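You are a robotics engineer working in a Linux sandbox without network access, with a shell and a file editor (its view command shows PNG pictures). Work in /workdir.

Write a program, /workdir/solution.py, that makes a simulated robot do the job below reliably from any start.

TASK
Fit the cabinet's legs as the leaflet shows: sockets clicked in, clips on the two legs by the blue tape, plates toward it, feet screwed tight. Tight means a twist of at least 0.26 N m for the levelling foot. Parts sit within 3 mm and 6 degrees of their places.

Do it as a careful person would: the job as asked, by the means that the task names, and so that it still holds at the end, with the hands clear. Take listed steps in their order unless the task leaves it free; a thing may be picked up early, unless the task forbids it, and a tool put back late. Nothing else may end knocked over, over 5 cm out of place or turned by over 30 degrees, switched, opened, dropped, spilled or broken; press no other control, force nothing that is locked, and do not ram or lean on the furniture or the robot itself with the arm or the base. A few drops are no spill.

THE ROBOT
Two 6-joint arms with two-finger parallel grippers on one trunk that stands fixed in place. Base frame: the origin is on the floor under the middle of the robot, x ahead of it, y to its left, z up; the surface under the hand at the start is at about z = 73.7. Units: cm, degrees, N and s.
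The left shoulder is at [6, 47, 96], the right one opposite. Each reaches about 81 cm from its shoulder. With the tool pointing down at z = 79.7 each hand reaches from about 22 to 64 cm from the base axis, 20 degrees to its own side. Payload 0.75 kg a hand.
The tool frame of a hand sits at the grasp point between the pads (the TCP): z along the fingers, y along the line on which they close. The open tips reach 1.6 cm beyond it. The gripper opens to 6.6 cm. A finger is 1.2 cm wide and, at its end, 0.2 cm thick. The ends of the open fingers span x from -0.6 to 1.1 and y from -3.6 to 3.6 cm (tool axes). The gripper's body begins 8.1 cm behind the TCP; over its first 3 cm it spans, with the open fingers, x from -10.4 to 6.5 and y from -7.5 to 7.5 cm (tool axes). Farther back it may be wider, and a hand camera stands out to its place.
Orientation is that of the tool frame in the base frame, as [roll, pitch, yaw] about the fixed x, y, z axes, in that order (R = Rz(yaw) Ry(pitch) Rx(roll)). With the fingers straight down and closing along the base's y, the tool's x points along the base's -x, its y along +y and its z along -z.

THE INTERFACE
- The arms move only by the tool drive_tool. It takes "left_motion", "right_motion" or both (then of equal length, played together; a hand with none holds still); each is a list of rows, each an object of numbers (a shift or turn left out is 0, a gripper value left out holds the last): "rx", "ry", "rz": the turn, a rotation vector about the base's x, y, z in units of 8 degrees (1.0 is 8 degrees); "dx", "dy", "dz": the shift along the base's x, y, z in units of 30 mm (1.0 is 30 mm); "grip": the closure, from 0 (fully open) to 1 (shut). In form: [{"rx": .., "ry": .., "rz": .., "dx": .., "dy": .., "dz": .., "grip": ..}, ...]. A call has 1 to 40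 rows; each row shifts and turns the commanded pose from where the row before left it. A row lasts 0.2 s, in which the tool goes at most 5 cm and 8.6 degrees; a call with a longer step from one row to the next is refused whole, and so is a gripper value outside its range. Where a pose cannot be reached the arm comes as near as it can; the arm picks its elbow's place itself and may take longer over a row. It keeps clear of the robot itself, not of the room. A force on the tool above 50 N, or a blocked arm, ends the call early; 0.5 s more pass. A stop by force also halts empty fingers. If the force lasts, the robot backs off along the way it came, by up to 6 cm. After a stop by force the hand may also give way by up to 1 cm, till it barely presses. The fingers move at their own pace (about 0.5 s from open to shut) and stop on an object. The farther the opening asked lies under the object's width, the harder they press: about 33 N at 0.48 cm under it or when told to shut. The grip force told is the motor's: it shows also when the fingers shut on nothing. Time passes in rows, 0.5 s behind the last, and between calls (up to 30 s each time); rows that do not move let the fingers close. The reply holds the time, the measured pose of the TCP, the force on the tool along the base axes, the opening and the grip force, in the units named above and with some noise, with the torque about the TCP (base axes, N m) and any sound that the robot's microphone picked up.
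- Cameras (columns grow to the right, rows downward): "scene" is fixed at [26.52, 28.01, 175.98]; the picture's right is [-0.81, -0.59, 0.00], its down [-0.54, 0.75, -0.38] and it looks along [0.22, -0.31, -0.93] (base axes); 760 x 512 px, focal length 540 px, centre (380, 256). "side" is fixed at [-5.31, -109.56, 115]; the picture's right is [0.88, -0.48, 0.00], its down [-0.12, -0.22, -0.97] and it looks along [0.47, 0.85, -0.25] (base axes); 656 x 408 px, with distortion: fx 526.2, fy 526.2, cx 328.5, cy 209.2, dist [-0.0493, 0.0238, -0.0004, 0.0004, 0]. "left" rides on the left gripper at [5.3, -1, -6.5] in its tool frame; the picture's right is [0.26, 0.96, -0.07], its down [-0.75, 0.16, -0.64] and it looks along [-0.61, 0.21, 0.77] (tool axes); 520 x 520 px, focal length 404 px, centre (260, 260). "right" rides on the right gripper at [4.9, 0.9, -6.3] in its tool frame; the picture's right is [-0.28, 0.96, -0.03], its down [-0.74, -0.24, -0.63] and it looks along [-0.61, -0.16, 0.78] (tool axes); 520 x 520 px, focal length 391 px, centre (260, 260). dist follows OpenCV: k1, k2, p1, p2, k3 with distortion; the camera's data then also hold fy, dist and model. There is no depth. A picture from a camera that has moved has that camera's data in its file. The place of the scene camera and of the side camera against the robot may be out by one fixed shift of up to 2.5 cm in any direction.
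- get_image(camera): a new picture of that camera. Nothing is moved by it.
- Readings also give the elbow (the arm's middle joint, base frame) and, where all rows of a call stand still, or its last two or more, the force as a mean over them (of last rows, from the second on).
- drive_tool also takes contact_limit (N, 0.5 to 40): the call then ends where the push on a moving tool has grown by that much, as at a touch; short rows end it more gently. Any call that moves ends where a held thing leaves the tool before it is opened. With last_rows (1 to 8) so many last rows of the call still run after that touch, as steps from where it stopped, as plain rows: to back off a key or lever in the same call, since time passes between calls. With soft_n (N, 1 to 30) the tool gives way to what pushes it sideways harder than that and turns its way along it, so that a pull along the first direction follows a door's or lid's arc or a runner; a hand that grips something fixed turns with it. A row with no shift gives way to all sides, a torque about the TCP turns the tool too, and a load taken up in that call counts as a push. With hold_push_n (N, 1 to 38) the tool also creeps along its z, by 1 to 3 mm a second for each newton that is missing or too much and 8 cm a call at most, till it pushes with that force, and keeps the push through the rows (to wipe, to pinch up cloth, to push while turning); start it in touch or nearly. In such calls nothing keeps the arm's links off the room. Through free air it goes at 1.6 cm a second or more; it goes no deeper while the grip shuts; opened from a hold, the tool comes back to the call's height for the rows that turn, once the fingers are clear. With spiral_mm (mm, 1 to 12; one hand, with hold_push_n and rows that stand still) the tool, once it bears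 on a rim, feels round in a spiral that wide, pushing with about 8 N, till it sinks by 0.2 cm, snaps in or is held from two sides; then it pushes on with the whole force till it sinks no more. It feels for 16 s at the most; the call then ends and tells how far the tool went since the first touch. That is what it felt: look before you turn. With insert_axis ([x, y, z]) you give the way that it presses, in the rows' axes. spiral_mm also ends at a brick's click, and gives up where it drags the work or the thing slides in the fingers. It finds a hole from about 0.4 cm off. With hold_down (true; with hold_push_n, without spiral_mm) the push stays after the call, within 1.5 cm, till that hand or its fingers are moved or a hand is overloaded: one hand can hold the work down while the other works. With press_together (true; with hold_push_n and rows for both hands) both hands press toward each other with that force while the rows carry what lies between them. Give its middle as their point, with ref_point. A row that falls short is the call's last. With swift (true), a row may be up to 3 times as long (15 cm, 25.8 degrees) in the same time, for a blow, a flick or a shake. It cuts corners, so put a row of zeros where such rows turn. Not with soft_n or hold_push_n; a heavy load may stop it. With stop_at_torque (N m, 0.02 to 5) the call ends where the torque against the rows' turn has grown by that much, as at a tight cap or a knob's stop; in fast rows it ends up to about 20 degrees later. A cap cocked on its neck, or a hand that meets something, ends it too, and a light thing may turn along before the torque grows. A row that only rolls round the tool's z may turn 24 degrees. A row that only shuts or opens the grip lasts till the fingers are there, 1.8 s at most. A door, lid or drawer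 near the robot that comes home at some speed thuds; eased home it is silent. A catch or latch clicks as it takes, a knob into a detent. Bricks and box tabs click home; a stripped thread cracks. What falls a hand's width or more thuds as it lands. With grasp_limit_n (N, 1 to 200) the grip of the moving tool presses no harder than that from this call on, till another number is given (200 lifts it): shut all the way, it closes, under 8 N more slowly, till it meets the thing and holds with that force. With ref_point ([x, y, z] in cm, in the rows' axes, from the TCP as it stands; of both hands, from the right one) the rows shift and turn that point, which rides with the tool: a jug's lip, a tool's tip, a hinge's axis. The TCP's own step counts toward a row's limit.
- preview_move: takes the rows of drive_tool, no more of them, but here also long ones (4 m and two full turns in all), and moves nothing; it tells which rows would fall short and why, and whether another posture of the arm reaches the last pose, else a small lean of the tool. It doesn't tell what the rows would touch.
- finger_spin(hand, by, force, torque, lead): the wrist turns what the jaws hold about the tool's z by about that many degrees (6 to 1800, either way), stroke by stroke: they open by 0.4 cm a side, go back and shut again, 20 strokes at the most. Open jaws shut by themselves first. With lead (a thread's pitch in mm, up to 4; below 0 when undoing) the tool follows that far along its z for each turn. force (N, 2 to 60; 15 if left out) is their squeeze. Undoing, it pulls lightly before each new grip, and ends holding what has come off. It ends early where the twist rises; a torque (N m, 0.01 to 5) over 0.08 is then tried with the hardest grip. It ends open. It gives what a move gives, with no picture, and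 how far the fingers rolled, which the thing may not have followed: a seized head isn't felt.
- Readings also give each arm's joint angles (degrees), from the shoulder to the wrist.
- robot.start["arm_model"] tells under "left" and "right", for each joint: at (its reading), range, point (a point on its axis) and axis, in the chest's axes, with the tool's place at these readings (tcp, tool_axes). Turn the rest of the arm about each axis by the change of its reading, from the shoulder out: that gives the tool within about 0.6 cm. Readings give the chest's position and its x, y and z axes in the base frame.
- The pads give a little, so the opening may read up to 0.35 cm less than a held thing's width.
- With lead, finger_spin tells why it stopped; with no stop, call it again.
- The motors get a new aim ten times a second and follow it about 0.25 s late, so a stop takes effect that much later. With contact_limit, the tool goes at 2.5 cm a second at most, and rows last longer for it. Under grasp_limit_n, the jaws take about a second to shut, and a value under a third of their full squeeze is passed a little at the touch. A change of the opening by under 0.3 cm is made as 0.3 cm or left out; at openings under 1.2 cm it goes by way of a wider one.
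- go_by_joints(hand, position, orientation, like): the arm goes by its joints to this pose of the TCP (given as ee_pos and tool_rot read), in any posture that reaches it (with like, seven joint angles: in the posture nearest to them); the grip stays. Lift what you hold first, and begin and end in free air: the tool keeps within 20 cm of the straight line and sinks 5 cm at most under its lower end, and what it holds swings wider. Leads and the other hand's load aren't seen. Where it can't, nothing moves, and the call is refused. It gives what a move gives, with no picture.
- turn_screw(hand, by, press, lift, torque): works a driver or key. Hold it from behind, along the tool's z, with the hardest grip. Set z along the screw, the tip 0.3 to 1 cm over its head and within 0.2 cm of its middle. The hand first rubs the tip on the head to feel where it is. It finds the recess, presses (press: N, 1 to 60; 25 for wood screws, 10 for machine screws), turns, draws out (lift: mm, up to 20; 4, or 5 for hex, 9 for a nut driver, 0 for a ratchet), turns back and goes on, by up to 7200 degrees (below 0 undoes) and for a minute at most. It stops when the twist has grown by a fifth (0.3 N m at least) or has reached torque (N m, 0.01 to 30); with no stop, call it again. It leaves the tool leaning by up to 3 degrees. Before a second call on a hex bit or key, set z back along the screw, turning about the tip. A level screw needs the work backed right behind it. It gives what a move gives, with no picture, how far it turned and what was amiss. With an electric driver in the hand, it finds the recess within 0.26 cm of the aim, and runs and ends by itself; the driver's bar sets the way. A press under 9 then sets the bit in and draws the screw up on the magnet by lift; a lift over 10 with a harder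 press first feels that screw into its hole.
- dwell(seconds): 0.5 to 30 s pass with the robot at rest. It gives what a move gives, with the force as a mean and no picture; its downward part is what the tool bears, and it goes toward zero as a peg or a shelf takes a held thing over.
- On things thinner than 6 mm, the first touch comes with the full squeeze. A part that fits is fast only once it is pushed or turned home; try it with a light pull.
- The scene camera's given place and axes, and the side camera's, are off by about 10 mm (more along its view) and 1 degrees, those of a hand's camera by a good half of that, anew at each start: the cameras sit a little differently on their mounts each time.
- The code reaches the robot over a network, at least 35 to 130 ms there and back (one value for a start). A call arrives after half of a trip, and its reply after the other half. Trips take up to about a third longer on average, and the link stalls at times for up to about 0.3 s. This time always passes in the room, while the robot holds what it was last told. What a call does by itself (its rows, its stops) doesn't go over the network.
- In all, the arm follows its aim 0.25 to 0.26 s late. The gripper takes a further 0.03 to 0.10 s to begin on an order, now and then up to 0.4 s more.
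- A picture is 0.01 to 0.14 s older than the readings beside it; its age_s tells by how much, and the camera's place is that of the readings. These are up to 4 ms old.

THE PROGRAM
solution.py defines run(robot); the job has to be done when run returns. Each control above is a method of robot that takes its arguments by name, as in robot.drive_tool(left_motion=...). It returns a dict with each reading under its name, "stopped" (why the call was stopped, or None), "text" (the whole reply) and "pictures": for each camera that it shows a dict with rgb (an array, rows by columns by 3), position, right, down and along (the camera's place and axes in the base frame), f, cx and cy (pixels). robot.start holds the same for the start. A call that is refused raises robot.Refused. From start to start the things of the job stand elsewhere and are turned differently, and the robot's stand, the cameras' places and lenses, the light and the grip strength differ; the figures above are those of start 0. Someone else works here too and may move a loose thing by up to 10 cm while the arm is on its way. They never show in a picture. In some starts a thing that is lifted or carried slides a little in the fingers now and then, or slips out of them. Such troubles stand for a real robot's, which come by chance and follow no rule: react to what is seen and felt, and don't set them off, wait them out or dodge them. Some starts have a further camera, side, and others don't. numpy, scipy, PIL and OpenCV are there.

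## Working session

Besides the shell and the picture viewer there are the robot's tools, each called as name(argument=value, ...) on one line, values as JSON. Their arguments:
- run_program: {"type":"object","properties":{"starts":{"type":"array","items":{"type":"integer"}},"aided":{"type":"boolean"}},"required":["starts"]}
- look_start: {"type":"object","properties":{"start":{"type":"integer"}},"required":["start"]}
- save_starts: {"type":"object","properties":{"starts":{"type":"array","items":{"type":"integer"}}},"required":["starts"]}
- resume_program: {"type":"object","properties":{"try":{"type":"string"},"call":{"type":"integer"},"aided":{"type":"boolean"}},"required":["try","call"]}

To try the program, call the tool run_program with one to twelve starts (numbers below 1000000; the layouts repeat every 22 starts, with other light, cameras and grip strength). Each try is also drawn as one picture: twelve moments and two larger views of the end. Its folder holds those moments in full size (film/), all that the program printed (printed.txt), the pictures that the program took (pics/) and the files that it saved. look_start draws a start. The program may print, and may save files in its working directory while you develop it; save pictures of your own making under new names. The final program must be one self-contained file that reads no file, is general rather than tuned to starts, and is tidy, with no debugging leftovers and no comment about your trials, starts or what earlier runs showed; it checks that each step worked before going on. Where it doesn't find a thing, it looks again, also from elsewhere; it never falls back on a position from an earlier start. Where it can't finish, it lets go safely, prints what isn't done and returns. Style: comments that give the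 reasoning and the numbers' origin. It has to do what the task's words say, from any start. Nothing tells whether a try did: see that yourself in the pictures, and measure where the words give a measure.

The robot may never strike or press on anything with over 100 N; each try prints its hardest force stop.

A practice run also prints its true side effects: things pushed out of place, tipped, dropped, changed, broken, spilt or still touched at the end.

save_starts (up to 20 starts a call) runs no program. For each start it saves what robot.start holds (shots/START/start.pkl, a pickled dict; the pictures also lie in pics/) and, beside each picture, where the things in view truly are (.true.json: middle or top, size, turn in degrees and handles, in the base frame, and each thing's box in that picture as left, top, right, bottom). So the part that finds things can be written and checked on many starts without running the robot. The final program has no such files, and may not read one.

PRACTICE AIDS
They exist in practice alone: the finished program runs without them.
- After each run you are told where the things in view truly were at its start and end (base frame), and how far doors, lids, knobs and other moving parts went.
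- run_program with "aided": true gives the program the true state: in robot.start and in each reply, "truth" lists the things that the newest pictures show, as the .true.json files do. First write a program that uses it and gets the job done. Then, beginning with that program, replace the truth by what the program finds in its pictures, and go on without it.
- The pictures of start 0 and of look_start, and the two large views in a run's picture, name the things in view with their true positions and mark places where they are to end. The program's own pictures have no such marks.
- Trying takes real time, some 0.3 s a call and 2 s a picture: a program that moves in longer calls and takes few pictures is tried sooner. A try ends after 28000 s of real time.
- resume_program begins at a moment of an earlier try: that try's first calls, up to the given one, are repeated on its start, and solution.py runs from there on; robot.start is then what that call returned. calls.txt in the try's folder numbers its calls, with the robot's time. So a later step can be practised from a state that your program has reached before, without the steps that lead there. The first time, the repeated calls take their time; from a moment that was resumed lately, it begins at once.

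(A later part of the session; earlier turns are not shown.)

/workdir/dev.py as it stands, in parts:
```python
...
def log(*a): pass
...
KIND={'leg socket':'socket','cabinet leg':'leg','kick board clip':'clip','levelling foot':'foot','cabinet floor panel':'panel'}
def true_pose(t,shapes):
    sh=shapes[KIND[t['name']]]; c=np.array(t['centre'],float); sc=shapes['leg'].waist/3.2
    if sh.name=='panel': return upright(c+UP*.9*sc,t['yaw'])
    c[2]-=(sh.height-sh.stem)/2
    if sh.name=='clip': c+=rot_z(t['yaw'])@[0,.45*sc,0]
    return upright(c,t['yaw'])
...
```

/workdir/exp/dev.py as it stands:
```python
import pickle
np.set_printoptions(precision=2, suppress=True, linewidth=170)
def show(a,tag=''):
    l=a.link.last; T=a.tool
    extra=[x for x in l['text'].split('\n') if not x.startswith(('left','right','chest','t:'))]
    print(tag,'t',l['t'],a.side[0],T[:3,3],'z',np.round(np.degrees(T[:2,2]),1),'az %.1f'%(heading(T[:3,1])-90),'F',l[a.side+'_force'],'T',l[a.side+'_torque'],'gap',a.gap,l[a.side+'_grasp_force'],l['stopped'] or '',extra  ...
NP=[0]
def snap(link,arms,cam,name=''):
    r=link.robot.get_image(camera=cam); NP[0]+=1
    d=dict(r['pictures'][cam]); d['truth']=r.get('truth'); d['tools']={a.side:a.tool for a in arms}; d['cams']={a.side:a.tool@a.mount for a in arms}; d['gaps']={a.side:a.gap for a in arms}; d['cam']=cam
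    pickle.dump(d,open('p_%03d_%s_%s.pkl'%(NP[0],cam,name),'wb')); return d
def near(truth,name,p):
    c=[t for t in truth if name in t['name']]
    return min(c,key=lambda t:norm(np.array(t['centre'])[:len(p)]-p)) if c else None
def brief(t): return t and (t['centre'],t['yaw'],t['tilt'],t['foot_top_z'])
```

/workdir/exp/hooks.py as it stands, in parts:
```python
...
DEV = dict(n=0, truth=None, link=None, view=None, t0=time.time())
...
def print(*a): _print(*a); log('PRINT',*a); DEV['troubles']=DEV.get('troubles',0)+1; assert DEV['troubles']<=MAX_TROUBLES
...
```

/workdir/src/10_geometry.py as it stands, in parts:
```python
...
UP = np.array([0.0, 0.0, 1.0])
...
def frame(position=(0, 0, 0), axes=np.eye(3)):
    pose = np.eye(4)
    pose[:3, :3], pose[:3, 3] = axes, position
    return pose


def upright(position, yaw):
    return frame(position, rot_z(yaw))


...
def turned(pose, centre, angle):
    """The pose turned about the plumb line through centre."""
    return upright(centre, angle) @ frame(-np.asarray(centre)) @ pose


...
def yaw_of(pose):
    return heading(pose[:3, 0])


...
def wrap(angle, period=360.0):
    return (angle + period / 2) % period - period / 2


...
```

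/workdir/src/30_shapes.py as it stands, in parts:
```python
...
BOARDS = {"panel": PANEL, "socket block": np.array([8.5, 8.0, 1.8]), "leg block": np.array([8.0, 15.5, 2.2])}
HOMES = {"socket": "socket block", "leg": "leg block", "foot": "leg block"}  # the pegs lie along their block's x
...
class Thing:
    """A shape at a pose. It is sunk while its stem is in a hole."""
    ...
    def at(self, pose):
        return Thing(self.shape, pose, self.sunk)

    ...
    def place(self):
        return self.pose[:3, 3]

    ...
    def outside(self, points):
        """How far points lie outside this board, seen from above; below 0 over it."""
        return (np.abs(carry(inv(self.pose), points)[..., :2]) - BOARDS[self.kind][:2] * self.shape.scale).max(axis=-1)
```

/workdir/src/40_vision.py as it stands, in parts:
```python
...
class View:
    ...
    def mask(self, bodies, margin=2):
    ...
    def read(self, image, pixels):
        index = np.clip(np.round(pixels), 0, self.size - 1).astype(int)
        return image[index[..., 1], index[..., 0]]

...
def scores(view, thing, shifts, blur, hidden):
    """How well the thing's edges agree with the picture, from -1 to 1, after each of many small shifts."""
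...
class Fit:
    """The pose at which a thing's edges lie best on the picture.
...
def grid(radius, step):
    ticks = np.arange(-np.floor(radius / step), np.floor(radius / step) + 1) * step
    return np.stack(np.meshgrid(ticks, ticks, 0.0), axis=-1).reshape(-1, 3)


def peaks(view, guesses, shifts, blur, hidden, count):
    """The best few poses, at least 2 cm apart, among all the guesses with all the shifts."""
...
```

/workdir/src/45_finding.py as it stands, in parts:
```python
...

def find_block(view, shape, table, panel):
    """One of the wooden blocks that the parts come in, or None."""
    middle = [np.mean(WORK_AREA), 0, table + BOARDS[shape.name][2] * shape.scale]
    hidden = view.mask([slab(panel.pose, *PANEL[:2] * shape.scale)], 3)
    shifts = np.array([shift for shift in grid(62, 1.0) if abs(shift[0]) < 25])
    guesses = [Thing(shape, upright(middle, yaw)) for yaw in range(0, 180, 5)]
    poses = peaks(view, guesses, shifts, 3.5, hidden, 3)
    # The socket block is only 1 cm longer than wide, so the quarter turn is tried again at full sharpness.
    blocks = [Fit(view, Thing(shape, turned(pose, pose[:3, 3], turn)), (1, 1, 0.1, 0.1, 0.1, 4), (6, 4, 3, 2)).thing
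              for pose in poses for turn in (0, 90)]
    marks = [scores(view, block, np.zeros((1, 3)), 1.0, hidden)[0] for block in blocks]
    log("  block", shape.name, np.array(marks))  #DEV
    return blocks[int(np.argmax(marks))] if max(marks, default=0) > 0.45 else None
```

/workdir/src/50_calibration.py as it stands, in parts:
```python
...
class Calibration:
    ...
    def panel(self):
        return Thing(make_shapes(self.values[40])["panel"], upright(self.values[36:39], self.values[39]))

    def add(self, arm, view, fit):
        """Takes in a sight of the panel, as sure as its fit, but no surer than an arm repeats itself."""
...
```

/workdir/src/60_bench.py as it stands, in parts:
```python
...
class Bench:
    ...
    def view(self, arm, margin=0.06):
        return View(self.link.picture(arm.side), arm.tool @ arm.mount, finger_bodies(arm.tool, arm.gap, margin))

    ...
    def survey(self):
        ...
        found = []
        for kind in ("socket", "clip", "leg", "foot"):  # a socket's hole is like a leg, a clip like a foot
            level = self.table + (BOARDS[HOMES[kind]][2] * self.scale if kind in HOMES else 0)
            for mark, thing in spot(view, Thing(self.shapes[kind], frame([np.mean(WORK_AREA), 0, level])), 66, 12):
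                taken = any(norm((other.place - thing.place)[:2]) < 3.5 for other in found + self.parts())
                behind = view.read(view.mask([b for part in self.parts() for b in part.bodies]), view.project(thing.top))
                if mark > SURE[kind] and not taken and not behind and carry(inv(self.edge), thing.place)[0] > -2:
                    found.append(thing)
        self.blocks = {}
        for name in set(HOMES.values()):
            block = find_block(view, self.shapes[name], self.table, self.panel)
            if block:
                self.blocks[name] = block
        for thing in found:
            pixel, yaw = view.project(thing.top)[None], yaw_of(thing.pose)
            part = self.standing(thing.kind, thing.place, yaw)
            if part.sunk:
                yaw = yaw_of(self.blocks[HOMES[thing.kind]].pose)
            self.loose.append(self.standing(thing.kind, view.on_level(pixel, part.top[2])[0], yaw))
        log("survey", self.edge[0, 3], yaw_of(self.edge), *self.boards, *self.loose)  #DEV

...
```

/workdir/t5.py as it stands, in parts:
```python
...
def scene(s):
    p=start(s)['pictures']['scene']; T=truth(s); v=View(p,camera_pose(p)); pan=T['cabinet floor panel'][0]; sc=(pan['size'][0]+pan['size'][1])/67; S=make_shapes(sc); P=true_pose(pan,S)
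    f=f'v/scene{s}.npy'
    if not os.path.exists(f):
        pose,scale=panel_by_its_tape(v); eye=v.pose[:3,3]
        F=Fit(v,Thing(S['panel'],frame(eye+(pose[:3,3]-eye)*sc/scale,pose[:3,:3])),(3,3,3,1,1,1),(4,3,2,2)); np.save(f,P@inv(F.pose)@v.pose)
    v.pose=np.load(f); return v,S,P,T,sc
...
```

```bash
cd /workdir && cat src/70_handling.py
```

```text
# ---------------------------------------------------------------------------
# Handling the parts
# ---------------------------------------------------------------------------

# Heights on each kind: where the pads should bear, and how low the fingertips may come
# (clear of the socket's flange, and of what the clip and the foot lie on).
GRIPS = {"socket": (1.75, 0.75), "leg": (5.7, 4.2), "clip": (1.05, 0.35), "foot": (0.95, 0.3)}
FINGER_REACH = 1.75  # beyond the TCP, at the openings used here
LEEWAY = 2.0  # how much wider than a part the fingers open
LEANS = np.arange(0.0, 46.0, 4.0)
AZIMUTHS = np.arange(-180.0, 180.0, 10.0)
ATTITUDES = np.array([frame(axes=leaning(azimuth, lean)) for lean in LEANS for azimuth in AZIMUTHS])


def grasps(thing, attitudes=ATTITUDES):
    """Tool poses that hold an upright part. The fingers always close level, so a lean doesn't tip it."""
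    bearing, lowest = np.array(GRIPS[thing.kind]) * thing.shape.scale
    poses, fingers = attitudes.copy(), attitudes[..., :3, 2]
    beyond = (bearing - lowest - 0.6 * norm(fingers[..., :2], axis=-1)) / -fingers[..., 2]
    poses[..., :3, 3] = carry(thing.pose, UP * bearing) + fingers * (beyond - FINGER_REACH)[..., None]
    return poses


def hand_points(opening):
    """Points on the hand's underside: the fingers, the cross that its body forms, the camera."""
    half, points = opening / 2, []
    for share in np.linspace(0, 1, 12):
        finger = oblong(-0.6 - 1.2 * share, 0.6 + 1.4 * share, half, half + 0.3 + 3.9 * share, 1.8 - 9.9 * share)
        points += [finger, finger * [1, -1, 1]]
    body = [oblong(-4, 4, -7.5, 7.5, -8.1), oblong(-10.4, 6.5, -2.5, 2.5, -8.1), oblong(4, 6.8, -2.3, 2.3, -5.4)]
    return np.vstack(points + [along(face, 1.2)[0] for face in body])


def alike(thing, step=None):
    """The poses in which the part would sit just the same."""
    period = step or thing.shape.period or 15
    return np.array([thing.pose @ upright((0, 0, 0), turn) for turn in range(0, 360, period)])


class Hands(Bench):
    # Planning

    def room(self, pose, part):
        """How far the open hand, at this pose on the part, stays from everything else."""
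        points = carry(pose, hand_points(min(part.shape.waist + LEEWAY, OPENING)))
        gaps = [np.maximum(norm((points - other.place)[:, :2], axis=1) - other.shape.radius, points[:, 2] - other.top[2])
                for other in self.parts(but_near=part.place)]
        gaps += [np.maximum(board.outside(points), points[:, 2] - board.place[2])
                 for board in self.boards if board.outside(part.place) > 0]
        return min([gap.min() for gap in gaps] + [9.0])

    def grasp_costs(self, arm, part, goal=None):
        """All grasps of the part, and their strain at the pick and, if there is one, at the goal."""
        poses = grasps(part)
        lift = frame(UP * 2.5)  # the way out of a hole or into one must be in reach, too
        costs = arm.strain(lift @ poses)
        if part.kind == "clip":  # the fingers must miss the plate
            costs += np.where(np.abs(poses[:, :3, 1] @ part.pose[:3, 1]) < 0.45,
                              3 * (poses[:, :3, 1] @ part.pose[:3, 1]) ** 2, np.inf)
        if part.kind == "leg":  # from a plumb hand the camera can't see the tenon
            costs[poses[:, 2, 2] < -np.cos(np.radians(11))] = np.inf
        if goal is not None:
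            lift = frame(UP * (self.way_in(part.kind) + 0.5))
            costs += 1.5 * arm.strain((lift @ alike(goal) @ inv(part.pose))[:, None] @ poses).min(axis=0)
        return poses, costs

    def best_grasp(self, arm, part, goal=None):
        """(cost, tool pose) of the easiest grasp that has room; the cost is infinite if there is none."""
        poses, costs = self.grasp_costs(arm, part, goal)
        best = np.inf, None
        for i in np.argsort(costs):
            if costs[i] >= best[0]:
                break
            room = self.room(poses[i], part)
            cost = costs[i] + 4 * max(1.0 - room, 0)
            if room > 0.1 and cost < best[0]:
                best = cost, poses[i]
        return best

    def way_in(self, kind):
        """How far a part sinks from its first touch to its seat."""
        return self.shapes["leg"].height if kind == "clip" else self.shapes[kind].stem

    def tool_for(self, arm, goal, step=None):
        """The easiest tool pose that brings the load to the goal, or to a pose that is as good."""
        poses = alike(goal, step) @ inv(arm.load.pose)
        costs = arm.strain(frame(UP * 0.5) @ poses)
        if np.isinf(costs.min()):
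            raise Trouble(f"the {goal.kind} can't be brought there as it is held")
        return poses[costs.argmin()]

    # Picking and setting down

    def close_look(self, arm, part, grasp):
        """Looks at a loose part from just over its grasp; if it isn't there, from higher up."""
        for height, radius in ((4.5, 1.5), (16.0, 13.0)):
            self.travel(arm, raised(grasp, height + (part.kind == "leg") * 1.5), OPENING)
            view, others = self.view(arm), self.parts(but_near=part.place)
            seen = [thing for mark, thing in spot(view, part, radius, 1 if radius < 2 else 5, others)
                    if mark > SURE[part.kind] - 0.15]
            if seen:
                thing = min(seen, key=lambda thing: norm(thing.place - part.place))
                if radius > 2 and part.sunk:
                    break  # its block has been moved, with all the others in it
                if part.kind == "socket":  # the square hole leaves a quarter turn open
                    turn = yaw_of(part.pose) - yaw_of(thing.pose)
                    thing.pose = thing.pose @ upright((0, 0, 0), turn - wrap(turn, 90))
                log("  look", thing.place - part.place, thing)  #DEV
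                return thing, radius < 2
        raise Trouble(f"the {part.kind} isn't where it was")

    def take_hold(self, arm, part, grasp):
        """From above the part: down round it, and shut."""
        above = raised(grasp, part.shape.height - GRIPS[part.kind][1] * self.scale + 0.8)
        arm.move(above, pace=2.5, grip=part.shape.waist + LEEWAY)
        arm.settle(above, 0.15, tries=3)
        arm.move(grasp, pace=1.0)
        arm.settle(grasp, 0.07, tries=4)
        if norm(arm.tool[:3, 3] - grasp[:3, 3]) > 0.5:
            raise Trouble(f"the fingers don't get round the {part.kind}")
        self.shut_on(arm, part)

    def shut_on(self, arm, part):
        arm.set_grip(0)
        if not self.holds(arm, part):
            arm.set_grip(OPENING)
            raise Trouble(f"the fingers missed the {part.kind}")

    @staticmethod
    def holds(arm, part):
        return -0.55 < arm.gap - part.shape.waist < 0.25  # the pads give by up to 0.35

    def pick(self, arm, part, goal=None):
        for _ in range(4):
            grasp = self.best_grasp(arm, part, goal)[1]
            if grasp is None:
                break
            seen, near = self.close_look(arm, part, grasp)
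            moved = self.standing(part.kind, seen.place, yaw_of(seen.pose))
            turn = abs(wrap(yaw_of(seen.pose) - yaw_of(part.pose))) if part.kind == "clip" else 0
            part.pose, part.sunk = (seen.pose, part.sunk) if near else (moved.pose, moved.sunk)
            grasp = grasps(part, grasp)
            if near and turn < 8 and arm.slack(raised(grasp, 2.5)) > 0:
                log("  grasp", arm, grasp)  #DEV
                self.take_hold(arm, part, grasp)
                self.loose.remove(part)
                pose = inv(arm.tool) @ part.pose
                pose[1, 3] -= carry(pose, UP * GRIPS[part.kind][0] * self.scale)[1]  # the fingers centre it
                arm.load = Thing(part.shape, pose, sunk=False)
                arm.relax()
                arm.move(raised(arm.tool, 2.5), pace=0.6)
                self.check_load(arm)
                return
        raise Trouble(f"the {arm.side} hand can't get at the {part.kind}")

    def check_load(self, arm):
        if arm.gap < 0.8:
            kind, arm.load = arm.load.kind, None
            raise Trouble(f"the {kind} slipped out of the fingers")

    def let_go(self, arm, part):
        arm.relax()
        here = arm.tool
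        arm.set_grip(part.shape.waist + LEEWAY - 0.5)
        arm.load = None
        arm.move(raised(here, 3.0), arm.eased(raised(here, 6.0)), pace=1.5)

    def set_down(self, arm, pose, step=None):
        """Stands the load on its stem."""
        goal = arm.load.at(pose)
        self.travel(arm, raised(self.tool_for(arm, goal, step), 4.0))
        self.check_load(arm)
        view = self.view(arm)
        self.see_load(arm, view)
        self.see_panel(view)
        tool = self.tool_for(arm, goal, step)
        arm.move(raised(tool, 0.4), pace=1.5)
        arm.settle(raised(tool, 0.4), 0.1, tries=3)
        arm.move(raised(tool, -0.1), pace=0.2)
        arm.push(raised(tool, -0.1), 2.0)
        log("  down", arm, tool)  #DEV
        here = arm.tool @ arm.load.pose
        part = self.standing(goal.kind, here[:3, 3], yaw_of(here))
        self.loose.append(part)
        self.let_go(arm, part)
        return part

    def hand_over(self, giver, part, taker, goal):
        """Stands a part on the panel where, and turned so that, the taker can best bring it to the goal."""
        self.pick(giver, part)
        return self.set_down(giver, self.best_stand(giver, taker, goal), 360 if part.shape.period else None)

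    def best_stand(self, giver, taker, goal):
        kind, best = giver.load.kind, (np.inf, None)
        for spot_on_panel in itertools.product((-5, -2.5, 0, 2.5, 5), (-10, -7, -3, 1, 5), [0]):
            place = carry(self.panel.pose, np.array(spot_on_panel) * self.scale)
            if any(norm((part.place - place)[:2]) < 8 for part in self.parts()):
                continue
            stands = alike(self.standing(kind, place, yaw_of(self.panel.pose)), 15)
            tools = stands @ inv(giver.load.pose)
            # Nearer the front, the print is behind the part, and a part that topples may fall off the table.
            costs = giver.strain(frame(UP * 1.0) @ tools) + 0.5 * (spot_on_panel[1] < -5)
            for i in np.argsort(costs)[:8]:
                part = giver.load.at(stands[i])
                if costs[i] < best[0]:
                    cost = costs[i] + self.grasp_costs(taker, part, goal)[1].min()
                    if cost < best[0] and self.room(tools[i], part) > 1.0:
                        best = min(best, (costs[i] + self.best_grasp(taker, part, goal)[0], stands[i]),
                                   key=lambda pair: pair[0])
        if best[1] is None:
            raise Trouble(f"there is no place to stand the {kind}")
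        return best[1]

    # Fitting

    def aim_load(self, arm, corner):
        """The tool pose at which the load first touches its hole. Both are taken from one picture,
        so that what is left of the arm's errors drops out."""
        kind = arm.load.kind
        mouth = raised(self.seat(kind, corner), self.way_in(kind))
        # From lower down, the load hides its hole.
        self.travel(arm, raised(self.tool_for(arm, arm.load.at(self.panel.pose @ mouth)), LOOK_HEIGHTS[kind]))
        self.check_load(arm)
        view = self.view(arm)
        self.see_load(arm, view)
        panel = self.see_panel(view)
        goal = upright(carry(panel, mouth[:3, 3]), yaw_of(panel))
        if kind in ("clip", "foot"):  # a leg has some play in its socket
            leg = self.fitted[corner]["leg"].at(panel @ self.seat("leg", corner))
            others = [part for part in self.parts() if part.kind != "leg"]
            fit = Fit(view, leg, (0.05, 0.05, 0.03, 1.5, 1.5, 0.1), others=others)
            log("  leg top", fit, fit.thing.top - leg.top)  #DEV
            if fit.support > 0.6:
                goal = shifted(goal, fit.thing.top - leg.top)
        return self.tool_for(arm, arm.load.at(goal))

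    def feel_in(self, arm, touch):
        """Sets the load on its hole and slides it in growing circles until it sinks. Tells whether it did.

        The push stays under 8 N: more would drag the loose panel or swing the part in the fingers."""
        tip = carry(arm.load.pose, -UP * arm.load.shape.stem)
        centre, sunk = carry(touch, tip), 0.17 if arm.load.kind == "foot" else 0.25
        arm.move(raised(touch, 2.0), raised(touch, 0.35), pace=2.0)
        arm.settle(raised(touch, 0.35), 0.04, tip)
        arm.move(raised(touch, -0.05), pace=0.2)
        log("  touch", arm, touch)  #DEV
        for radius in (0.0, 0.08, 0.16, 0.24, 0.32):
            circle = [turned(shifted(touch, toward(angle) * radius), centre, 12 * radius * toward(3 * angle)[1])
                      for angle in range(0, 421, 30)] if radius else [touch]
            arm.play(arm.track(circle, -UP * 4.0) + arm.track([touch, touch], -UP * 7.0))
            log("  circle", radius, arm, touch)  #DEV
            if centre[2] - carry(arm.tool, tip)[2] > sunk:
                return True
        return False

    def press_home(self, arm, touch):
        """Pushes the entered load down to its seat; sockets and clips until they click."""
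        kind = arm.load.kind
        floor = touch[2, 3] - self.way_in(kind)
        line = frame([*arm.tool[:2, 3], 0], touch[:3, :3])
        for _ in range(14):  # never more than 0.7 cm, or about 9 N, ahead of the part
            before = arm.tool[2, 3]
            if before < floor + 0.5:
                break
            arm.move(raised(line, before - 0.7), pace=0.5)
            if before - arm.tool[2, 3] < 0.2:
                break
        for force in (6, 12, 18, 24, 30, 36):  # push fits take up to 32 N
            arm.push(frame(arm.tool[:3, 3] - UP * 0.05, touch[:3, :3]), force)
            home = arm.tool[2, 3] < floor + 0.25
            log("  press", force, arm, raised(touch, -self.way_in(kind)), self.link.heard)  #DEV
            if force >= 18 and (home if kind == "leg" else self.clicked()):
                return True
        return False

    def clicked(self):
        return any(sound in self.link.heard for sound in ("snap", "click"))

    def check_seat(self, arm, kind, corner):
        """Looks at a fitted part from above and returns how far it is off its seat, in the panel's frame."""
        view = self.view(arm)
        part = Thing(self.shapes[kind], self.panel.pose @ self.seat(kind, corner))
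        panel = self.see_panel(view, [part])
        part.pose = panel @ self.seat(kind, corner)
        others = [other for other in self.parts() if other.kind != kind or norm(other.place - part.place) > 3]
        fit = Fit(view, part, (0.2, 0.2, 0.5, 1.5, 1.5, 6.0), (14, 8, 5, 3, 3), others)
        off = to_six(inv(part.pose) @ fit.pose)
        log("  seat", fit, off, fit.thing)  #DEV
        return off if fit.support > 0.55 else np.full(6, np.inf)

    def enter(self, arm, corner):
        """Gets the load's end into its hole, and returns the tool's pose at the first touch."""
        for _ in range(3):
            touch = self.aim_load(arm, corner)
            self.link.heard = ""
            if self.feel_in(arm, touch):
                return touch
            arm.relax()
            arm.move(raised(touch, 1.5), pace=0.6)
        raise Trouble(f"the {arm.load.kind} doesn't go in")


LOOK_HEIGHTS = {"socket": 8.0, "leg": 5.0, "clip": 6.0, "foot": 8.0}
```

```bash
cd /workdir && cat src/80_job.py exp/hooks.py t6.py t5.py dev.py
```

```text
# ---------------------------------------------------------------------------
# The job
# ---------------------------------------------------------------------------

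PITCH = 0.3  # of the foot's thread, cm a turn
# The twist read at the wrist when a foot counts as tight: the 0.26 N m asked for, the wrist's own
# friction (0.15 at most) and a margin. From about 0.8 N m on, the whole panel turns.
TIGHT = 0.55
PLUMB_REACH = 56.5  # from the shoulder, at which a plumb hand can still turn a foot
FRONT = ("front left", "front right")


class Job(Hands):
    def __init__(self, robot):
        super().__init__(robot)
        self.tight = set()

    # Sliding the panel

    def stretch(self, poses):
        """How far the corners lie from their arms' shoulders at these panel poses, at the worst."""
        return np.max([norm((poses @ self.seat("socket", corner))[..., :2, 3] - self.arm_for(corner).shoulder[:2], axis=-1)
                       for corner in CORNERS], axis=0)

    def free_way(self, goal):
        """Whether the panel can slide straight to the goal without coming near anything."""
        rims = [along(slab(block.pose, *BOARDS[name][:2] * self.scale), 0.5)[0] for name, block in self.blocks.items()]
        rims += [body for part in self.loose if self.panel.outside(part.place) > 0 for body in part.bodies]
        points = np.vstack(rims + [np.zeros((1, 3))])
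        gaps = [self.panel.at(between(self.panel.pose, goal, share)).outside(points).min()
                for share in np.linspace(0, 1, 9)]
        return min(gaps) > min(1.5, gaps[0] - 0.2)

    def poses_nearby(self):
        """Panel poses to choose from. The front holes, where the pressing is done, stay over the table."""
        poses = np.array([shifted(turned(self.panel.pose, self.panel.place, turn), shift)
                          for turn in range(-45, 46, 3) for shift in grid(22, 1.0)])
        holes = np.array([(inv(self.edge) @ poses @ self.seat("socket", corner))[:, 0, 3] for corner in FRONT])
        return poses[holes.min(axis=0) > 0.5]

    def effort(self, poses, start):
        """How far the panel's corners move between start and these poses, at the most."""
        corners = np.c_[slab(np.eye(4), *PANEL[:2] * self.scale), np.ones(4)].T
        return norm((poses - start) @ corners, axis=-2).max(axis=-1)

    def slide_to_best(self, poses, costs):
        goal = next((poses[i] for i in np.argsort(costs)[:3000] if self.free_way(poses[i])), self.panel.pose)
        log("slide", to_six(self.panel.pose), to_six(goal), self.stretch(goal))  #DEV
        if self.effort(goal, self.panel.pose) > 1.5:
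            self.slide(goal)

    def draw_near(self):
        """The back corners lie up to 76 cm from the shoulders, too far to work at; so the panel is drawn in."""
        self.survey()
        poses = self.poses_nearby()
        self.slide_to_best(poses, np.maximum(self.stretch(poses), PLUMB_REACH - 1)
                           + 0.05 * self.effort(poses, self.panel.pose))

    def put_back(self, home):
        self.survey()
        poses = np.concatenate([self.poses_nearby(), [home]])
        self.slide_to_best(poses, self.effort(poses, home))

    def slide(self, goal):
        """Both hands take what is topmost on the front corners, and slide the panel by it."""
        self.park()
        holds = []
        for arm, corner in zip(self.arms, FRONT):
            kind = next(kind for kind in ("foot", "leg", "socket") if kind in self.fitted[corner])
            handle = self.stack(corner)[kind]
            poses = grasps(handle)
            # Square to the panel, the two hands (15 cm wide, 25 cm apart) are clear of each other.
            skew = np.abs(poses[:, :3, 1] @ self.panel.pose[:3, 1])
            costs = arm.strain(poses) + arm.strain(goal @ inv(self.panel.pose) @ poses) + np.where(skew < 0.3, 0, np.inf)
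            if np.isinf(costs.min()):
                raise Trouble("the panel is out of reach")
            self.fly(arm, raised(poses[costs.argmin()], 6.0), OPENING)
            self.see_panel(self.view(arm))
            handle = self.stack(corner)[kind]
            self.tight.discard(corner)  # sliding the panel by a foot may undo it a little
            self.take_hold(arm, handle, grasps(handle, poses[costs.argmin()]))
            arm.relax()
            holds.append(inv(self.panel.pose) @ arm.tool)
        start, aim = self.panel.pose, goal
        for _ in range(3):  # the soft arms trail by a centimetre or two, so what is left is added on
            count = int(min(self.effort(aim, start) / 0.8 + 3, 40))
            way = [between(start, aim, share) for share in np.linspace(0, 1, count)]
            rows = [arm.rows(arm.track([pose @ hold for pose in way], -UP * 1.5)) for arm, hold in zip(self.arms, holds)]
            if self.link.call("drive_tool", left_motion=rows[0], right_motion=rows[1])["stopped"]:
                self.arms[0].command = self.arms[1].command = None
                raise Stopped("the panel doesn't slide")
            left, right = (arm.tool[:3, 3] for arm in self.arms)
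            yaw = heading(right - left) - heading((holds[1] - holds[0])[:3, 3])
            self.note_panel(upright((left + right - rot_z(yaw) @ (holds[0] + holds[1])[:3, 3]) / 2, yaw))
            log("  slid", to_six(inv(goal) @ self.panel.pose), *self.arms)  #DEV
            if self.effort(self.panel.pose, goal) < 0.6:
                break
            start, aim = aim, between(aim, goal @ inv(self.panel.pose) @ aim, min(1, 2 / self.effort(self.panel.pose, goal)))
        for arm in self.arms:
            arm.relax()
        for arm in self.arms:
            self.let_go(arm, Thing(self.shapes["foot"], goal))

    # Screwing

    @staticmethod
    def swing(arm, pose, axis, sense):
        """How far the hand can carry on round a plumb axis from this pose."""
        angles = np.arange(0, 330, 4.0)
        twist = wrap(heading(pose[:3, 1]) - 90 - arm.outward(axis)) + sense * angles
        possible = np.isfinite(arm.strain(np.array([turned(pose, axis, sense * a) for a in angles]), 180))
        return angles[max(np.argmin(possible & (sense * twist < 160)) - 1, 0)]

    def stroke_start(self, arm, foot):
        """The grasp from which the longest stroke begins. Out of plumb reach, a leaning hand circles the foot."""
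        best = 0, None
        for lean in (0, 10, 15, 20, 25, 30, 35):
            middle = raised(grasps(foot, frame(axes=leaning(arm.outward(foot.place), lean))), -0.3)
            half = min(self.swing(arm, middle, foot.place, sense) for sense in (1, -1))
            half = half if lean == 0 else min(half, 60)
            if half > best[0] + 4:
                best = half, turned(middle, foot.place, half)
        if best[1] is None:
            raise Trouble("the foot is out of reach")
        return best[1]

    def stroke(self, arm, foot, seat_level):
        """One clockwise stroke with the foot in the fingers. It ends early, and tells so, where the twist rises."""
        start, turned_by = arm.tool, 0.0
        length = self.swing(arm, start, foot.place, -1)
        angles = [0.0]
        while angles[-1] < length:
            # The stop comes 0.25 s late and the twist grows by 0.12 N m a degree, so the end is taken slowly.
            to_go = foot.place[2] - seat_level - angles[-1] / 360 * PITCH * self.scale
            angles.append(min(angles[-1] + (8.0 if to_go > 0.17 else 3.0), length))
        poses = [raised(turned(start, foot.place, -angle), -angle / 360 * PITCH * self.scale) for angle in angles]
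        try:
            arm.play(arm.track(poses, -UP * 3.0), stop_at_torque=0.25)
        except Stopped:
            pass
        turned_by = (heading(start[:3, 1]) - heading(arm.tool[:3, 1]) + 10) % 360 - 10
        foot.pose = shifted(foot.pose, carry(arm.tool @ inv(start), foot.place) - foot.place)
        log("  stroke", turned_by, foot.place - [0, 0, seat_level], arm, arm.command is None)  #DEV
        return arm.command is None

    def twist_tight(self, arm):
        """Turns on by single degrees and tells whether the twist reaches TIGHT."""
        for _ in range(12):
            arm.drive([{"dx": 0.0}] * 3)
            log("  twist", arm)  #DEV
            if arm.reading("torque")[2] >= TIGHT:
                return True
            arm.drive([{"rz": -1 / 8}])
        return False

    def screw(self, corner, foot=None):
        """Screws a foot down, stroke by stroke, until it is tight. If it is given, the hand holds it already."""
        arm, tight = self.arm_for(corner), False
        seat_level = carry(self.panel.pose, self.seat("foot", corner)[:3, 3])[2]
        if foot is None:
            foot = self.stack(corner)["foot"]
            middle = frame(axes=leaning(arm.outward(foot.place), 0))
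            self.travel(arm, raised(grasps(foot, middle), 5.0), OPENING)
            self.see_panel(self.view(arm))
            foot = self.stack(corner)["foot"]
            self.fly(arm, raised(self.stroke_start(arm, foot), 4.0))
            self.take_hold(arm, foot, self.stroke_start(arm, foot))
        axis = carry(self.panel.pose, self.seat("foot", corner)[:3, 3])
        for _ in range(40):
            stopped = self.stroke(arm, foot, seat_level)
            self.fitted[corner]["foot"] = foot.at(raised(self.seat("foot", corner), foot.place[2] - seat_level))
            if stopped:
                tight = self.twist_tight(arm)
                break
            axis[:2] += 0.5 * (foot.place - axis)[:2]  # the panel may creep
            foot.pose = upright([*axis[:2], max(foot.place[2], seat_level - 0.1)], 0)
            arm.relax()
            arm.set_grip(OPENING)
            here, start = arm.tool, self.stroke_start(arm, foot)
            back = (heading(start[:3, 1]) - heading(here[:3, 1]) + 20) % 360 - 20
            count = int(abs(back) / 16) + 3
            way = [turned(between(here, turned(start, axis, -back), min(3 * share, 1)), axis, back * share)
                   for share in np.linspace(0, 1, count)]
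            arm.play(arm.track(way + [start]), swift=True)
            arm.settle(start, 0.08, tries=3)
            self.shut_on(arm, foot)
        arm.set_grip(OPENING)
        arm.back_off()
        self.fly(arm, raised(grasps(foot, frame(axes=leaning(arm.outward(foot.place), 0))), 5.0))
        off = self.check_seat(arm, "foot", corner)
        if not tight or abs(off[2]) > 0.3:
            raise Trouble("the foot isn't tight" if not tight else "the foot sticks short of its seat")
        self.fitted[corner]["foot"] = foot.at(self.seat("foot", corner))
        self.tight.add(corner)

    # The steps

    def fetch(self, kind, corner):
        """Gets a part of this kind into the hand that serves the corner."""
        arm = self.arm_for(corner)
        goal = Thing(self.shapes[kind], self.panel.pose @ self.seat(kind, corner))
        parts = [part for part in self.loose if part.kind == kind]
        if not parts:
            raise Trouble(f"no loose {kind} is to be seen")
        cost, part = min(((self.best_grasp(arm, part, goal)[0], part) for part in parts), key=lambda pair: pair[0])
        if cost > 9:  # as much as a lean of 35 degrees at both ends
            offers = [(self.best_grasp(giver, part)[0], giver, part) for part in parts
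                      for giver in [min(self.arms, key=lambda arm: norm(arm.shoulder - part.place))]]
            # The awkward ones are handed over; that leaves the easy ones for the arm that fits them itself.
            cost, giver, part = min(offers, key=lambda offer: abs(offer[0] - 3.5))
            if np.isinf(cost):
                raise Trouble(f"no {kind} is within reach")
            part = self.hand_over(giver, part, arm, goal)
        self.pick(arm, part, goal)

    def fit(self, kind, corner):
        arm = self.arm_for(corner)
        if kind == "foot" and kind in self.fitted[corner]:
            return self.screw(corner)
        self.fetch(kind, corner)
        touch = self.enter(arm, corner)
        part = Thing(self.shapes[kind], arm.tool @ arm.load.pose)
        if kind == "foot":
            arm.load = None
            return self.screw(corner, part)
        if not self.press_home(arm, touch):
            raise Trouble(f"the {kind} doesn't go home")
        self.fitted[corner][kind] = part.at(self.seat(kind, corner))
        self.let_go(arm, part)
        off = self.check_seat(arm, kind, corner)
        if norm(off[:3]) > 0.5 and not self.clicked():
            del self.fitted[corner][kind]
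            raise Trouble(f"the {kind} doesn't sit right")

    def recover(self):
        """After any trouble: frees the hands, sets down what they hold, and looks at everything anew."""
        for arm in self.arms:
            if arm.load and arm.gap < 0.8:
                arm.load = None
            if arm.command is not None:
                arm.relax()
            if not arm.load:
                arm.set_grip(OPENING)
            if arm.command is None:
                arm.back_off(3.0)
        for arm in self.arms:
            if arm.load:
                self.set_down(arm, self.best_stand(arm, arm, None), 15)
        if self.panel:
            self.survey()

    def attempt(self, what, action, *arguments, tries=4):
        """Does a step, again after trouble. Tells whether it worked."""
        for count in range(tries):
            log("==", what, count)  #DEV
            try:
                if count or any(arm.load or arm.command is None for arm in self.arms):
                    self.recover()
                action(*arguments)
                return True
            except (Trouble, self.link.robot.Refused) as trouble:
                print(f"{what}: {trouble}")
        return False

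    def work(self):
        for arm in self.arms:
            arm.jump(arm.tool)
        if not (self.attempt("calibrating", self.calibrate) and self.attempt("looking round", self.survey)):
            return
        home = self.panel.pose
        for kind, corner in PLAN:
            if kind != "socket" and ("leg" if kind != "leg" else "socket") not in self.fitted[corner]:
                continue
            if (kind, corner) == PLAN[2]:
                self.attempt("drawing the panel near", self.draw_near)
            self.attempt(f"{corner} {kind}", self.fit, kind, corner)
        self.attempt("putting the panel back", self.put_back, home)
        for corner in FRONT:
            if "foot" in self.fitted[corner] and corner not in self.tight:
                self.attempt(f"{corner} foot", self.screw, corner)


# The front sockets come first, as they are the handles for sliding the panel. Otherwise each
# step begins on the side where its parts lie, and at the back, so that the hand needn't reach over.
PLAN = ([("socket", corner) for corner in CORNERS]
        + [("leg", corner) for corner in ("back right", "front right", "back left", "front left")]
        + [("clip", corner) for corner in FRONT]
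        + [("foot", corner) for corner in ("back right", "front right", "back left", "front left")])


def run(robot):
    job = Job(robot)
    job.work()
    job.attempt("clearing the hands", job.park, tries=2)
    undone = [f"{corner} {kind}" for kind, corner in PLAN
              if kind not in job.fitted[corner] or kind == "foot" and corner not in job.tight]
    print("Not done: " + ", ".join(undone) if undone else "All legs are fitted.")


import pickle, time
np.set_printoptions(precision=2, suppress=True, linewidth=400)
DEV = dict(n=0, truth=None, link=None, view=None, t0=time.time())
KIND={'leg socket':'socket','cabinet leg':'leg','kick board clip':'clip','levelling foot':'foot','cabinet floor panel':'panel','leg block':'leg block','socket block':'socket block'}
def fmt(x):
    if isinstance(x, Fit):
        if DEV['view'] is not None and hasattr(x,'debug'): DEV['fits'].append(x.debug)
        return 'sup %.2f/%d' % (x.support, x.count)
    if isinstance(x, Arm):
        T=x.tool; DEV['tool']=T
        return '%s%s az %.0f ln %.0f sl %.1f Fz %.0f Tz %.2f gap %.2f' % (x.side[0], fmt(T[:3,3]), wrap(heading(T[:3,1])-90), 180-tilt_of(T), x.slack(T), x.reading('force')[2], x.reading('torque')[2], x.gap)
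    if isinstance(x, Thing):
        s='%s%s y%.0f t%.1f' % (x.kind, fmt(x.place), yaw_of(x.pose), tilt_of(x.pose))
        c=[t for t in DEV['truth'] or [] if KIND.get(t['name'])==x.kind]
        if c:
            mid=carry(x.pose,[0,-.42*x.shape.scale*(x.kind=='clip'),(x.shape.height-x.shape.stem)/2-(BOARDS[x.kind][2]/2*x.shape.scale if x.kind in BOARDS else 0)])
            t=min(c,key=lambda t:norm(t['centre']-mid)); s+=' (err%s y%.0f T%d)'%(fmt(mid-t['centre']),wrap(yaw_of(x.pose)-t['yaw'],x.shape.period or 1),t['tilt'])
        return s
    if isinstance(x, np.ndarray):
        if x.shape==(4,4): return 'off'+fmt(DEV['tool'][:3,3]-x[:3,3])+' goal az %.0f ln %.0f'%(wrap(heading(x[:3,1])-90),180-tilt_of(x))
        return '['+' '.join('%.2f'%v for v in x.ravel())+']'
    if isinstance(x, float): return '%.2f'%x
    return str(x)
LOG=open('log.txt','w')
def log(*a):
    LOG.write('%4.0f #%d c%d %s\n'%(DEV['link'].last['t'] if DEV['link'] else 0, DEV['n'], DEV.get('calls',0), ' '.join(fmt(x) for x in a))); LOG.flush()
def _flush():
    v=DEV['view']
    if v is not None: pickle.dump(dict(v,fits=DEV['fits']),open('p_%03d.pkl'%DEV['n'],'wb'))
def _picture(self, camera):
    _flush()
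    r=self.robot.get_image(camera=camera); DEV['n']+=1; DEV['calls']=DEV.get('calls',0)+1; DEV['truth']=r.get('truth'); p=r['pictures'][camera]; job=DEV['job']
    d=dict(p); d['rgb']=cv2.imencode('.png',p['rgb'])[1]; a={a.side:a for a in job.arms}.get(camera)
    d.update(cam=camera,truth=DEV['truth'],pose=a.tool@a.mount if a else job.scene_pose,tool=a and a.tool,gap=a and a.gap,load=a and a.load and (a.load.kind,a.load.pose),scale=job.panel and job.scale,
             things=job.panel and [(t.kind,t.pose,t.sunk) for t in job.boards+job.parts()])
    DEV['view']=d; DEV['fits']=[]
    return p
Link.picture=_picture
_call=Link.call
def _call2(self,control,**k):
    DEV['calls']=DEV.get('calls',0)+1; r=_call(self,control,**k)
    ex=[x for x in r['text'].split('\n') if not x.startswith(('left','right','chest','t:')) and 'snap' not in x and 'torque grew' not in x]
    if ex: log('  !!',ex)
    return r
Link.call=_call2
_init=Job.__init__
def _init2(self,robot): _init(self,robot); DEV['job']=self; DEV['link']=self.link
Job.__init__=_init2
_print=print
def print(*a): _print(*a); log('PRINT',*a); DEV['troubles']=DEV.get('troubles',0)+1; assert DEV['troubles']<=MAX_TROUBLES
MAX_TROUBLES=6
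_run=run
def run(robot):
    try: _run(robot)
    finally: _flush(); log('real',time.time()-DEV['t0'],'cpu',time.process_time())
from t5 import *
for s in range(26):
    v,S,P,T,sc=scene(s); t0=time.time(); o=[]
    for n,k in (('socket block','leg socket'),('leg block','leg block')):
        b=find_block(v,S[n],P[2,3]-1.8*sc,Thing(S['panel'],P)); c=np.mean([t['centre'] for t in T[k]],0)
        o+=[b and ((b.place-c)[:2].round(1).tolist(),round(wrap(yaw_of(b.pose)-T[k][0]['yaw'],180)),round(float(scores(v,b,np.zeros((1,3)),1.,v.mask([]))[0]),2))]
    print(s,o,'%.1f'%(time.time()-t0),min(start(s)[h+'_ee_pos'][2] for h in('left','right')))
from dev import *
def scene(s):
    p=start(s)['pictures']['scene']; T=truth(s); v=View(p,camera_pose(p)); pan=T['cabinet floor panel'][0]; sc=(pan['size'][0]+pan['size'][1])/67; S=make_shapes(sc); P=true_pose(pan,S)
    f=f'v/scene{s}.npy'
    if not os.path.exists(f):
        pose,scale=panel_by_its_tape(v); eye=v.pose[:3,3]
        F=Fit(v,Thing(S['panel'],frame(eye+(pose[:3,3]-eye)*sc/scale,pose[:3,:3])),(3,3,3,1,1,1),(4,3,2,2)); np.save(f,P@inv(F.pose)@v.pose)
    v.pose=np.load(f); return v,S,P,T,sc
if __name__=='__main__':
  ims=[];cl=[]
  for s in range(26):
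    v,S,P,T,sc=scene(s); z=P[2,3]-1.8*sc; E=table_edge(v,z,Thing(S['panel'],P))
    X,Y=np.meshgrid(np.arange(48,18,-.25),np.arange(48,-48,-.25),indexing='ij')
    u=v.project(np.stack([X,Y,X*0+z],-1)).astype(np.float32); im=cv2.remap(v.rgb[:,:,::-1].astype(np.uint8),u[...,0],u[...,1],1)
    for y in range(-45,46,5):
        q=carry(E,[0,y,0]); cv2.circle(im,(int((48-q[1])*4),int((48-q[0])*4)),1,(0,0,255),-1)
    cv2.putText(im,str(s),(3,20),0,.7,(0,0,255),2); ims.append(im)
    for t in T['kick board clip'][:1]:
        c=v.project(true_pose(t,S)[:3,3]+UP); cl.append(cv2.resize(cv2.getRectSubPix(v.rgb[:,:,::-1].astype(np.uint8),(40,40),tuple(c.tolist())),None,fx=3,fy=3,interpolation=cv2.INTER_NEAREST))
  ims+=[np.hstack(cl[i:i+3]) for i in range(0,18,3)]
  mont(ims,'v/a.png',4,1)
import glob,pickle,sys,time,os
from tools import start,truth,mont
exec(''.join(open(f).read() for f in sorted(glob.glob('/workdir/src/*.py'))))
def log(*a): pass
np.set_printoptions(precision=2,suppress=True,linewidth=170)
KIND={'leg socket':'socket','cabinet leg':'leg','kick board clip':'clip','levelling foot':'foot','cabinet floor panel':'panel'}
def true_pose(t,shapes):
    sh=shapes[KIND[t['name']]]; c=np.array(t['centre'],float); sc=shapes['leg'].waist/3.2
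    if sh.name=='panel': return upright(c+UP*.9*sc,t['yaw'])
    c[2]-=(sh.height-sh.stem)/2
    if sh.name=='clip': c+=rot_z(t['yaw'])@[0,.45*sc,0]
    return upright(c,t['yaw'])
def draw(view,fits,text='',k=1):
    im=view.rgb[:,:,::-1].astype(np.uint8).copy(); im=(255*(im/255.)**.7).astype(np.uint8)
    m=view.mask(view.cover).astype(np.uint8); cs,_=cv2.findContours(1-m,cv2.RETR_LIST,cv2.CHAIN_APPROX_SIMPLE); cv2.drawContours(im,cs,-1,(255,255,0),1)
    im=cv2.resize(im,None,fx=k,fy=k,interpolation=cv2.INTER_CUBIC)
    for f in fits:
        if hasattr(f,'debug'):
            px,n,off,found,miss,_=f.debug
            for p,ok,ms in zip(px,found,miss): cv2.circle(im,tuple(np.round(((p+.5)*k-.5)*16).astype(int).tolist()),18,(0,255,0) if ok and abs(ms)<1.3 else (0,160,255) if ok else (0,0,255),-1,cv2.LINE_AA,4)
    cv2.putText(im,text,(3,20),0,.6,(0,0,255),2); return im
```

```bash
cd /workdir && python3 - <<'EOF'
import re
f='src/45_finding.py'; s=open(f).read()
i=s.index('def find_block')
s=s[:i]+'''def find_block(view, block, parts, others):
    """The wooden block that these parts stand in, or that was last seen at this pose; or None."""
    hidden = view.mask(view.cover + [body for other in others for body in other.bodies])
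    poses = [block.pose]
    if parts:
        middle = [*np.median([part.place[:2] for part in parts], axis=0), block.place[2]]
        guesses = [block.at(upright(middle, yaw)) for yaw in range(0, 180, 4)]
        for radius in (2, 13):  # a full block has its parts evenly round its middle
            poses += peaks(view, guesses, grid(radius, 0.6), 2.0, hidden, 3)
    # The socket block is only 1 cm longer than wide, so the quarter turn is tried again at full sharpness.
    blocks = [Fit(view, block.at(turned(pose, pose[:3, 3], turn)), (1, 1, 0.1, 0.1, 0.1, 4), (4, 3, 2, 2), others).thing
              for pose in poses for turn in (0, 90)]
    marks = [scores(view, block, np.zeros((1, 3)), 1.0, hidden)[0] for block in blocks]
    filled = [np.mean([block.outside(part.place) < -2 for part in parts] or 0) for block in blocks]
    best = int(np.argmax(np.add(marks, np.multiply(filled, 0.3))))
    log("  block", block.kind, marks[best], filled[best])  #DEV
    return blocks[best] if marks[best] + 0.3 * filled[best] > 0.5 else None


'''
open(f,'w').write(s)
f='src/60_bench.py'; s=open(f).read()
s=s.replace('''        self.blocks = {}
        for name in set(HOMES.values()):
            block = find_block(view, self.shapes[name], self.table, self.panel)
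            if block:
''','''        for name in set(HOMES.values()):
            unseen = Thing(self.shapes[name], frame(UP * (self.table + BOARDS[name][2] * self.scale)))
            inside = [part for part in found if HOMES.get(part.kind) == name and self.panel.outside(part.place) > 0]
            block = find_block(view, self.blocks.pop(name, unseen), inside, found)
            if block:
''')
open(f,'w').write(s)
EOF
cat > t6.py <<'EOF'
from t5 import *
import random
for s in range(26):
    v,S,P,T,sc=scene(s); t0=time.time(); o=[]
    allp=[Thing(S[KIND[k]],true_pose(t,S)) for k in KIND if k!='cabinet floor panel' for t in T.get(k,[])]
    for n,k in (('socket block','leg socket'),('leg block','cabinet leg')):
      ps=[p for p in allp if HOMES.get(p.kind)==n]; c=np.mean([p.place for p in ps],0)
      for sub in (ps,[random.choice(ps)]):
        b=find_block(v,Thing(S[n],frame(UP*(P[2,3]-1.8*sc+BOARDS[n][2]*sc))),sub,allp)
        o+=[b and (len(sub),(b.place-c)[:2].round(1).tolist(),round(wrap(yaw_of(b.pose)-T[k][0]['yaw'],180)),round(float(scores(v,b,np.zeros((1,3)),1.,v.mask([]))[0]),2))]
    print(s,*o,'%.1f'%(time.time()-t0))
EOF
python3 t6.py
```

```text
0 (4, [0.1, -0.1], 0, 0.86) (1, [0.1, -0.1], 0, 0.86) (8, [-0.1, 0.1], -2, 0.77) (1, [-0.1, 0.1], -2, 0.77) 2.8
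1 (4, [-0.0, -0.0], 0, 0.84) (1, [-0.0, -0.0], 0, 0.84) (8, [0.0, -0.0], 0, 0.87) (1, [0.0, -0.0], 0, 0.87) 2.6
2 (4, [0.0, -0.2], -3, 0.88) (1, [0.0, -0.2], -3, 0.88) (8, [0.0, -0.0], -88, 0.59) (1, [0.0, -0.0], -87, 0.59) 2.7
3 (4, [0.3, -0.1], -1, 0.88) (1, [0.3, -0.1], -1, 0.89) (8, [-0.3, 0.0], -1, 0.84) (1, [-0.3, 0.0], -1, 0.84) 2.6
4 (4, [-0.3, -0.1], 1, 0.94) (1, [-0.3, -0.1], 1, 0.94) (8, [0.3, 0.0], -86, 0.72) (1, [0.3, 0.0], -86, 0.72) 2.6
5 (4, [0.2, -0.1], -1, 0.93) (1, [0.2, -0.1], -1, 0.93) (8, [-0.2, -0.0], -2, 0.55) (1, [-0.2, -0.0], -2, 0.55) 2.6
6 (4, [-0.1, -0.0], 0, 0.92) (1, [-0.1, -0.0], 0, 0.92) (8, [0.2, 0.0], 0, 0.8) (1, [0.2, 0.0], 0, 0.8) 2.8
7 (4, [0.2, -0.0], 0, 0.94) (1, [0.2, -0.0], 0, 0.94) (8, [-0.3, -0.1], 0, 0.9) (1, [-0.3, -0.1], 0, 0.9) 3.0
8 (4, [-0.1, -0.1], 0, 0.81) (1, [-0.1, -0.1], 0, 0.81) (8, [0.0, -0.0], -90, 0.89) (1, [0.0, -0.0], -90, 0.89) 2.7
9 (4, [0.2, -0.1], 0, 0.94) (1, [0.2, -0.1], 0, 0.94) (8, [-0.2, -0.1], -1, 0.91) (1, [-0.2, -0.1], -1, 0.91) 2.7
10 (4, [0.1, -0.1], 0, 0.9) (1, [0.1, -0.1], 0, 0.9) (8, [-0.1, -0.1], -88, 0.57) (1, [-0.1, -0.0], -88, 0.57) 2.8
11 (4, [0.3, 0.0], -1, 0.96) (1, [0.3, 0.0], -1, 0.96) (8, [-0.2, -0.1], 0, 0.79) (1, [-0.2, -0.1], 0, 0.79) 3.3
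12 (4, [0.2, -0.1], 0, 0.93) (1, [0.2, -0.1], 0, 0.93) (8, [-0.1, -0.0], 0, 0.79) (1, [-0.1, -0.0], 0, 0.79) 3.1
13 (4, [0.1, -0.2], 0, 0.94) (1, [0.1, -0.2], 0, 0.94) (8, [-0.2, -0.1], -88, 0.69) (1, [-0.2, -0.1], -88, 0.69) 3.6
14 (4, [0.2, -0.0], 0, 0.93) (1, [0.2, -0.0], 0, 0.93) (8, [-0.2, -0.1], 0, 0.94) (1, [-0.2, -0.1], 0, 0.94) 3.3
15 (4, [-0.2, 0.1], 0, 0.77) (1, [-0.2, 0.1], 0, 0.77) (8, [0.3, -0.0], 1, 0.43) (1, [0.3, -0.0], 1, 0.43) 3.3
16 (4, [-0.1, -0.1], 0, 0.96) (1, [-0.1, -0.1], 0, 0.96) (8, [0.1, -0.0], 0, 0.71) (1, [0.1, -0.1], 0, 0.71) 3.2
17 (4, [0.0, -0.2], 0, 0.81) (1, [0.0, -0.2], 0, 0.81) (8, [0.0, 0.0], -88, 0.63) (1, [0.0, 0.0], -88, 0.64) 3.2
18 (4, [-0.2, -0.2], 0, 0.92) (1, [-0.2, -0.2], 0, 0.92) (8, [0.1, 0.0], 0, 0.82) (1, [0.1, 0.0], 0, 0.82) 2.8
19 (4, [-0.1, 0.0], 0, 0.88) (1, [-0.1, 0.0], 0, 0.88) (8, [0.1, 0.0], -2, 0.92) (1, [0.1, 0.0], -2, 0.92) 2.6
20 (4, [-0.0, -0.1], 0, 0.9) (1, [-0.0, -0.1], 0, 0.9) (8, [-0.1, 0.0], 3, 0.73) (1, [-0.1, 0.0], 3, 0.73) 2.9
21 (4, [-0.2, 0.1], 1, 0.88) (1, [-0.2, 0.1], 1, 0.88) (8, [0.1, 0.6], -3, 0.64) (1, [0.1, 0.4], -2, 0.7) 2.5
22 (4, [0.1, -0.0], 0, 0.71) (1, [0.1, -0.0], 0, 0.71) (8, [-0.1, -0.0], 0, 0.91) (1, [-0.1, -0.0], 0, 0.91) 2.5
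23 (4, [-0.1, -0.1], 0, 0.87) (1, [-0.1, -0.1], 0, 0.87) (8, [0.0, -0.0], 0, 0.79) (1, [0.0, -0.0], 0, 0.79) 2.7
24 (4, [0.0, -0.1], -3, 0.93) (1, [0.0, -0.1], -3, 0.93) (8, [0.1, -0.1], -87, 0.82) (1, [0.1, -0.1], -87, 0.82) 2.2
25 (4, [0.3, -0.1], -1, 0.74) (1, [0.3, -0.1], -1, 0.74) (8, [-0.3, 0.0], -1, 0.79) (1, [-0.3, 0.0], -1, 0.79) 2.5
```

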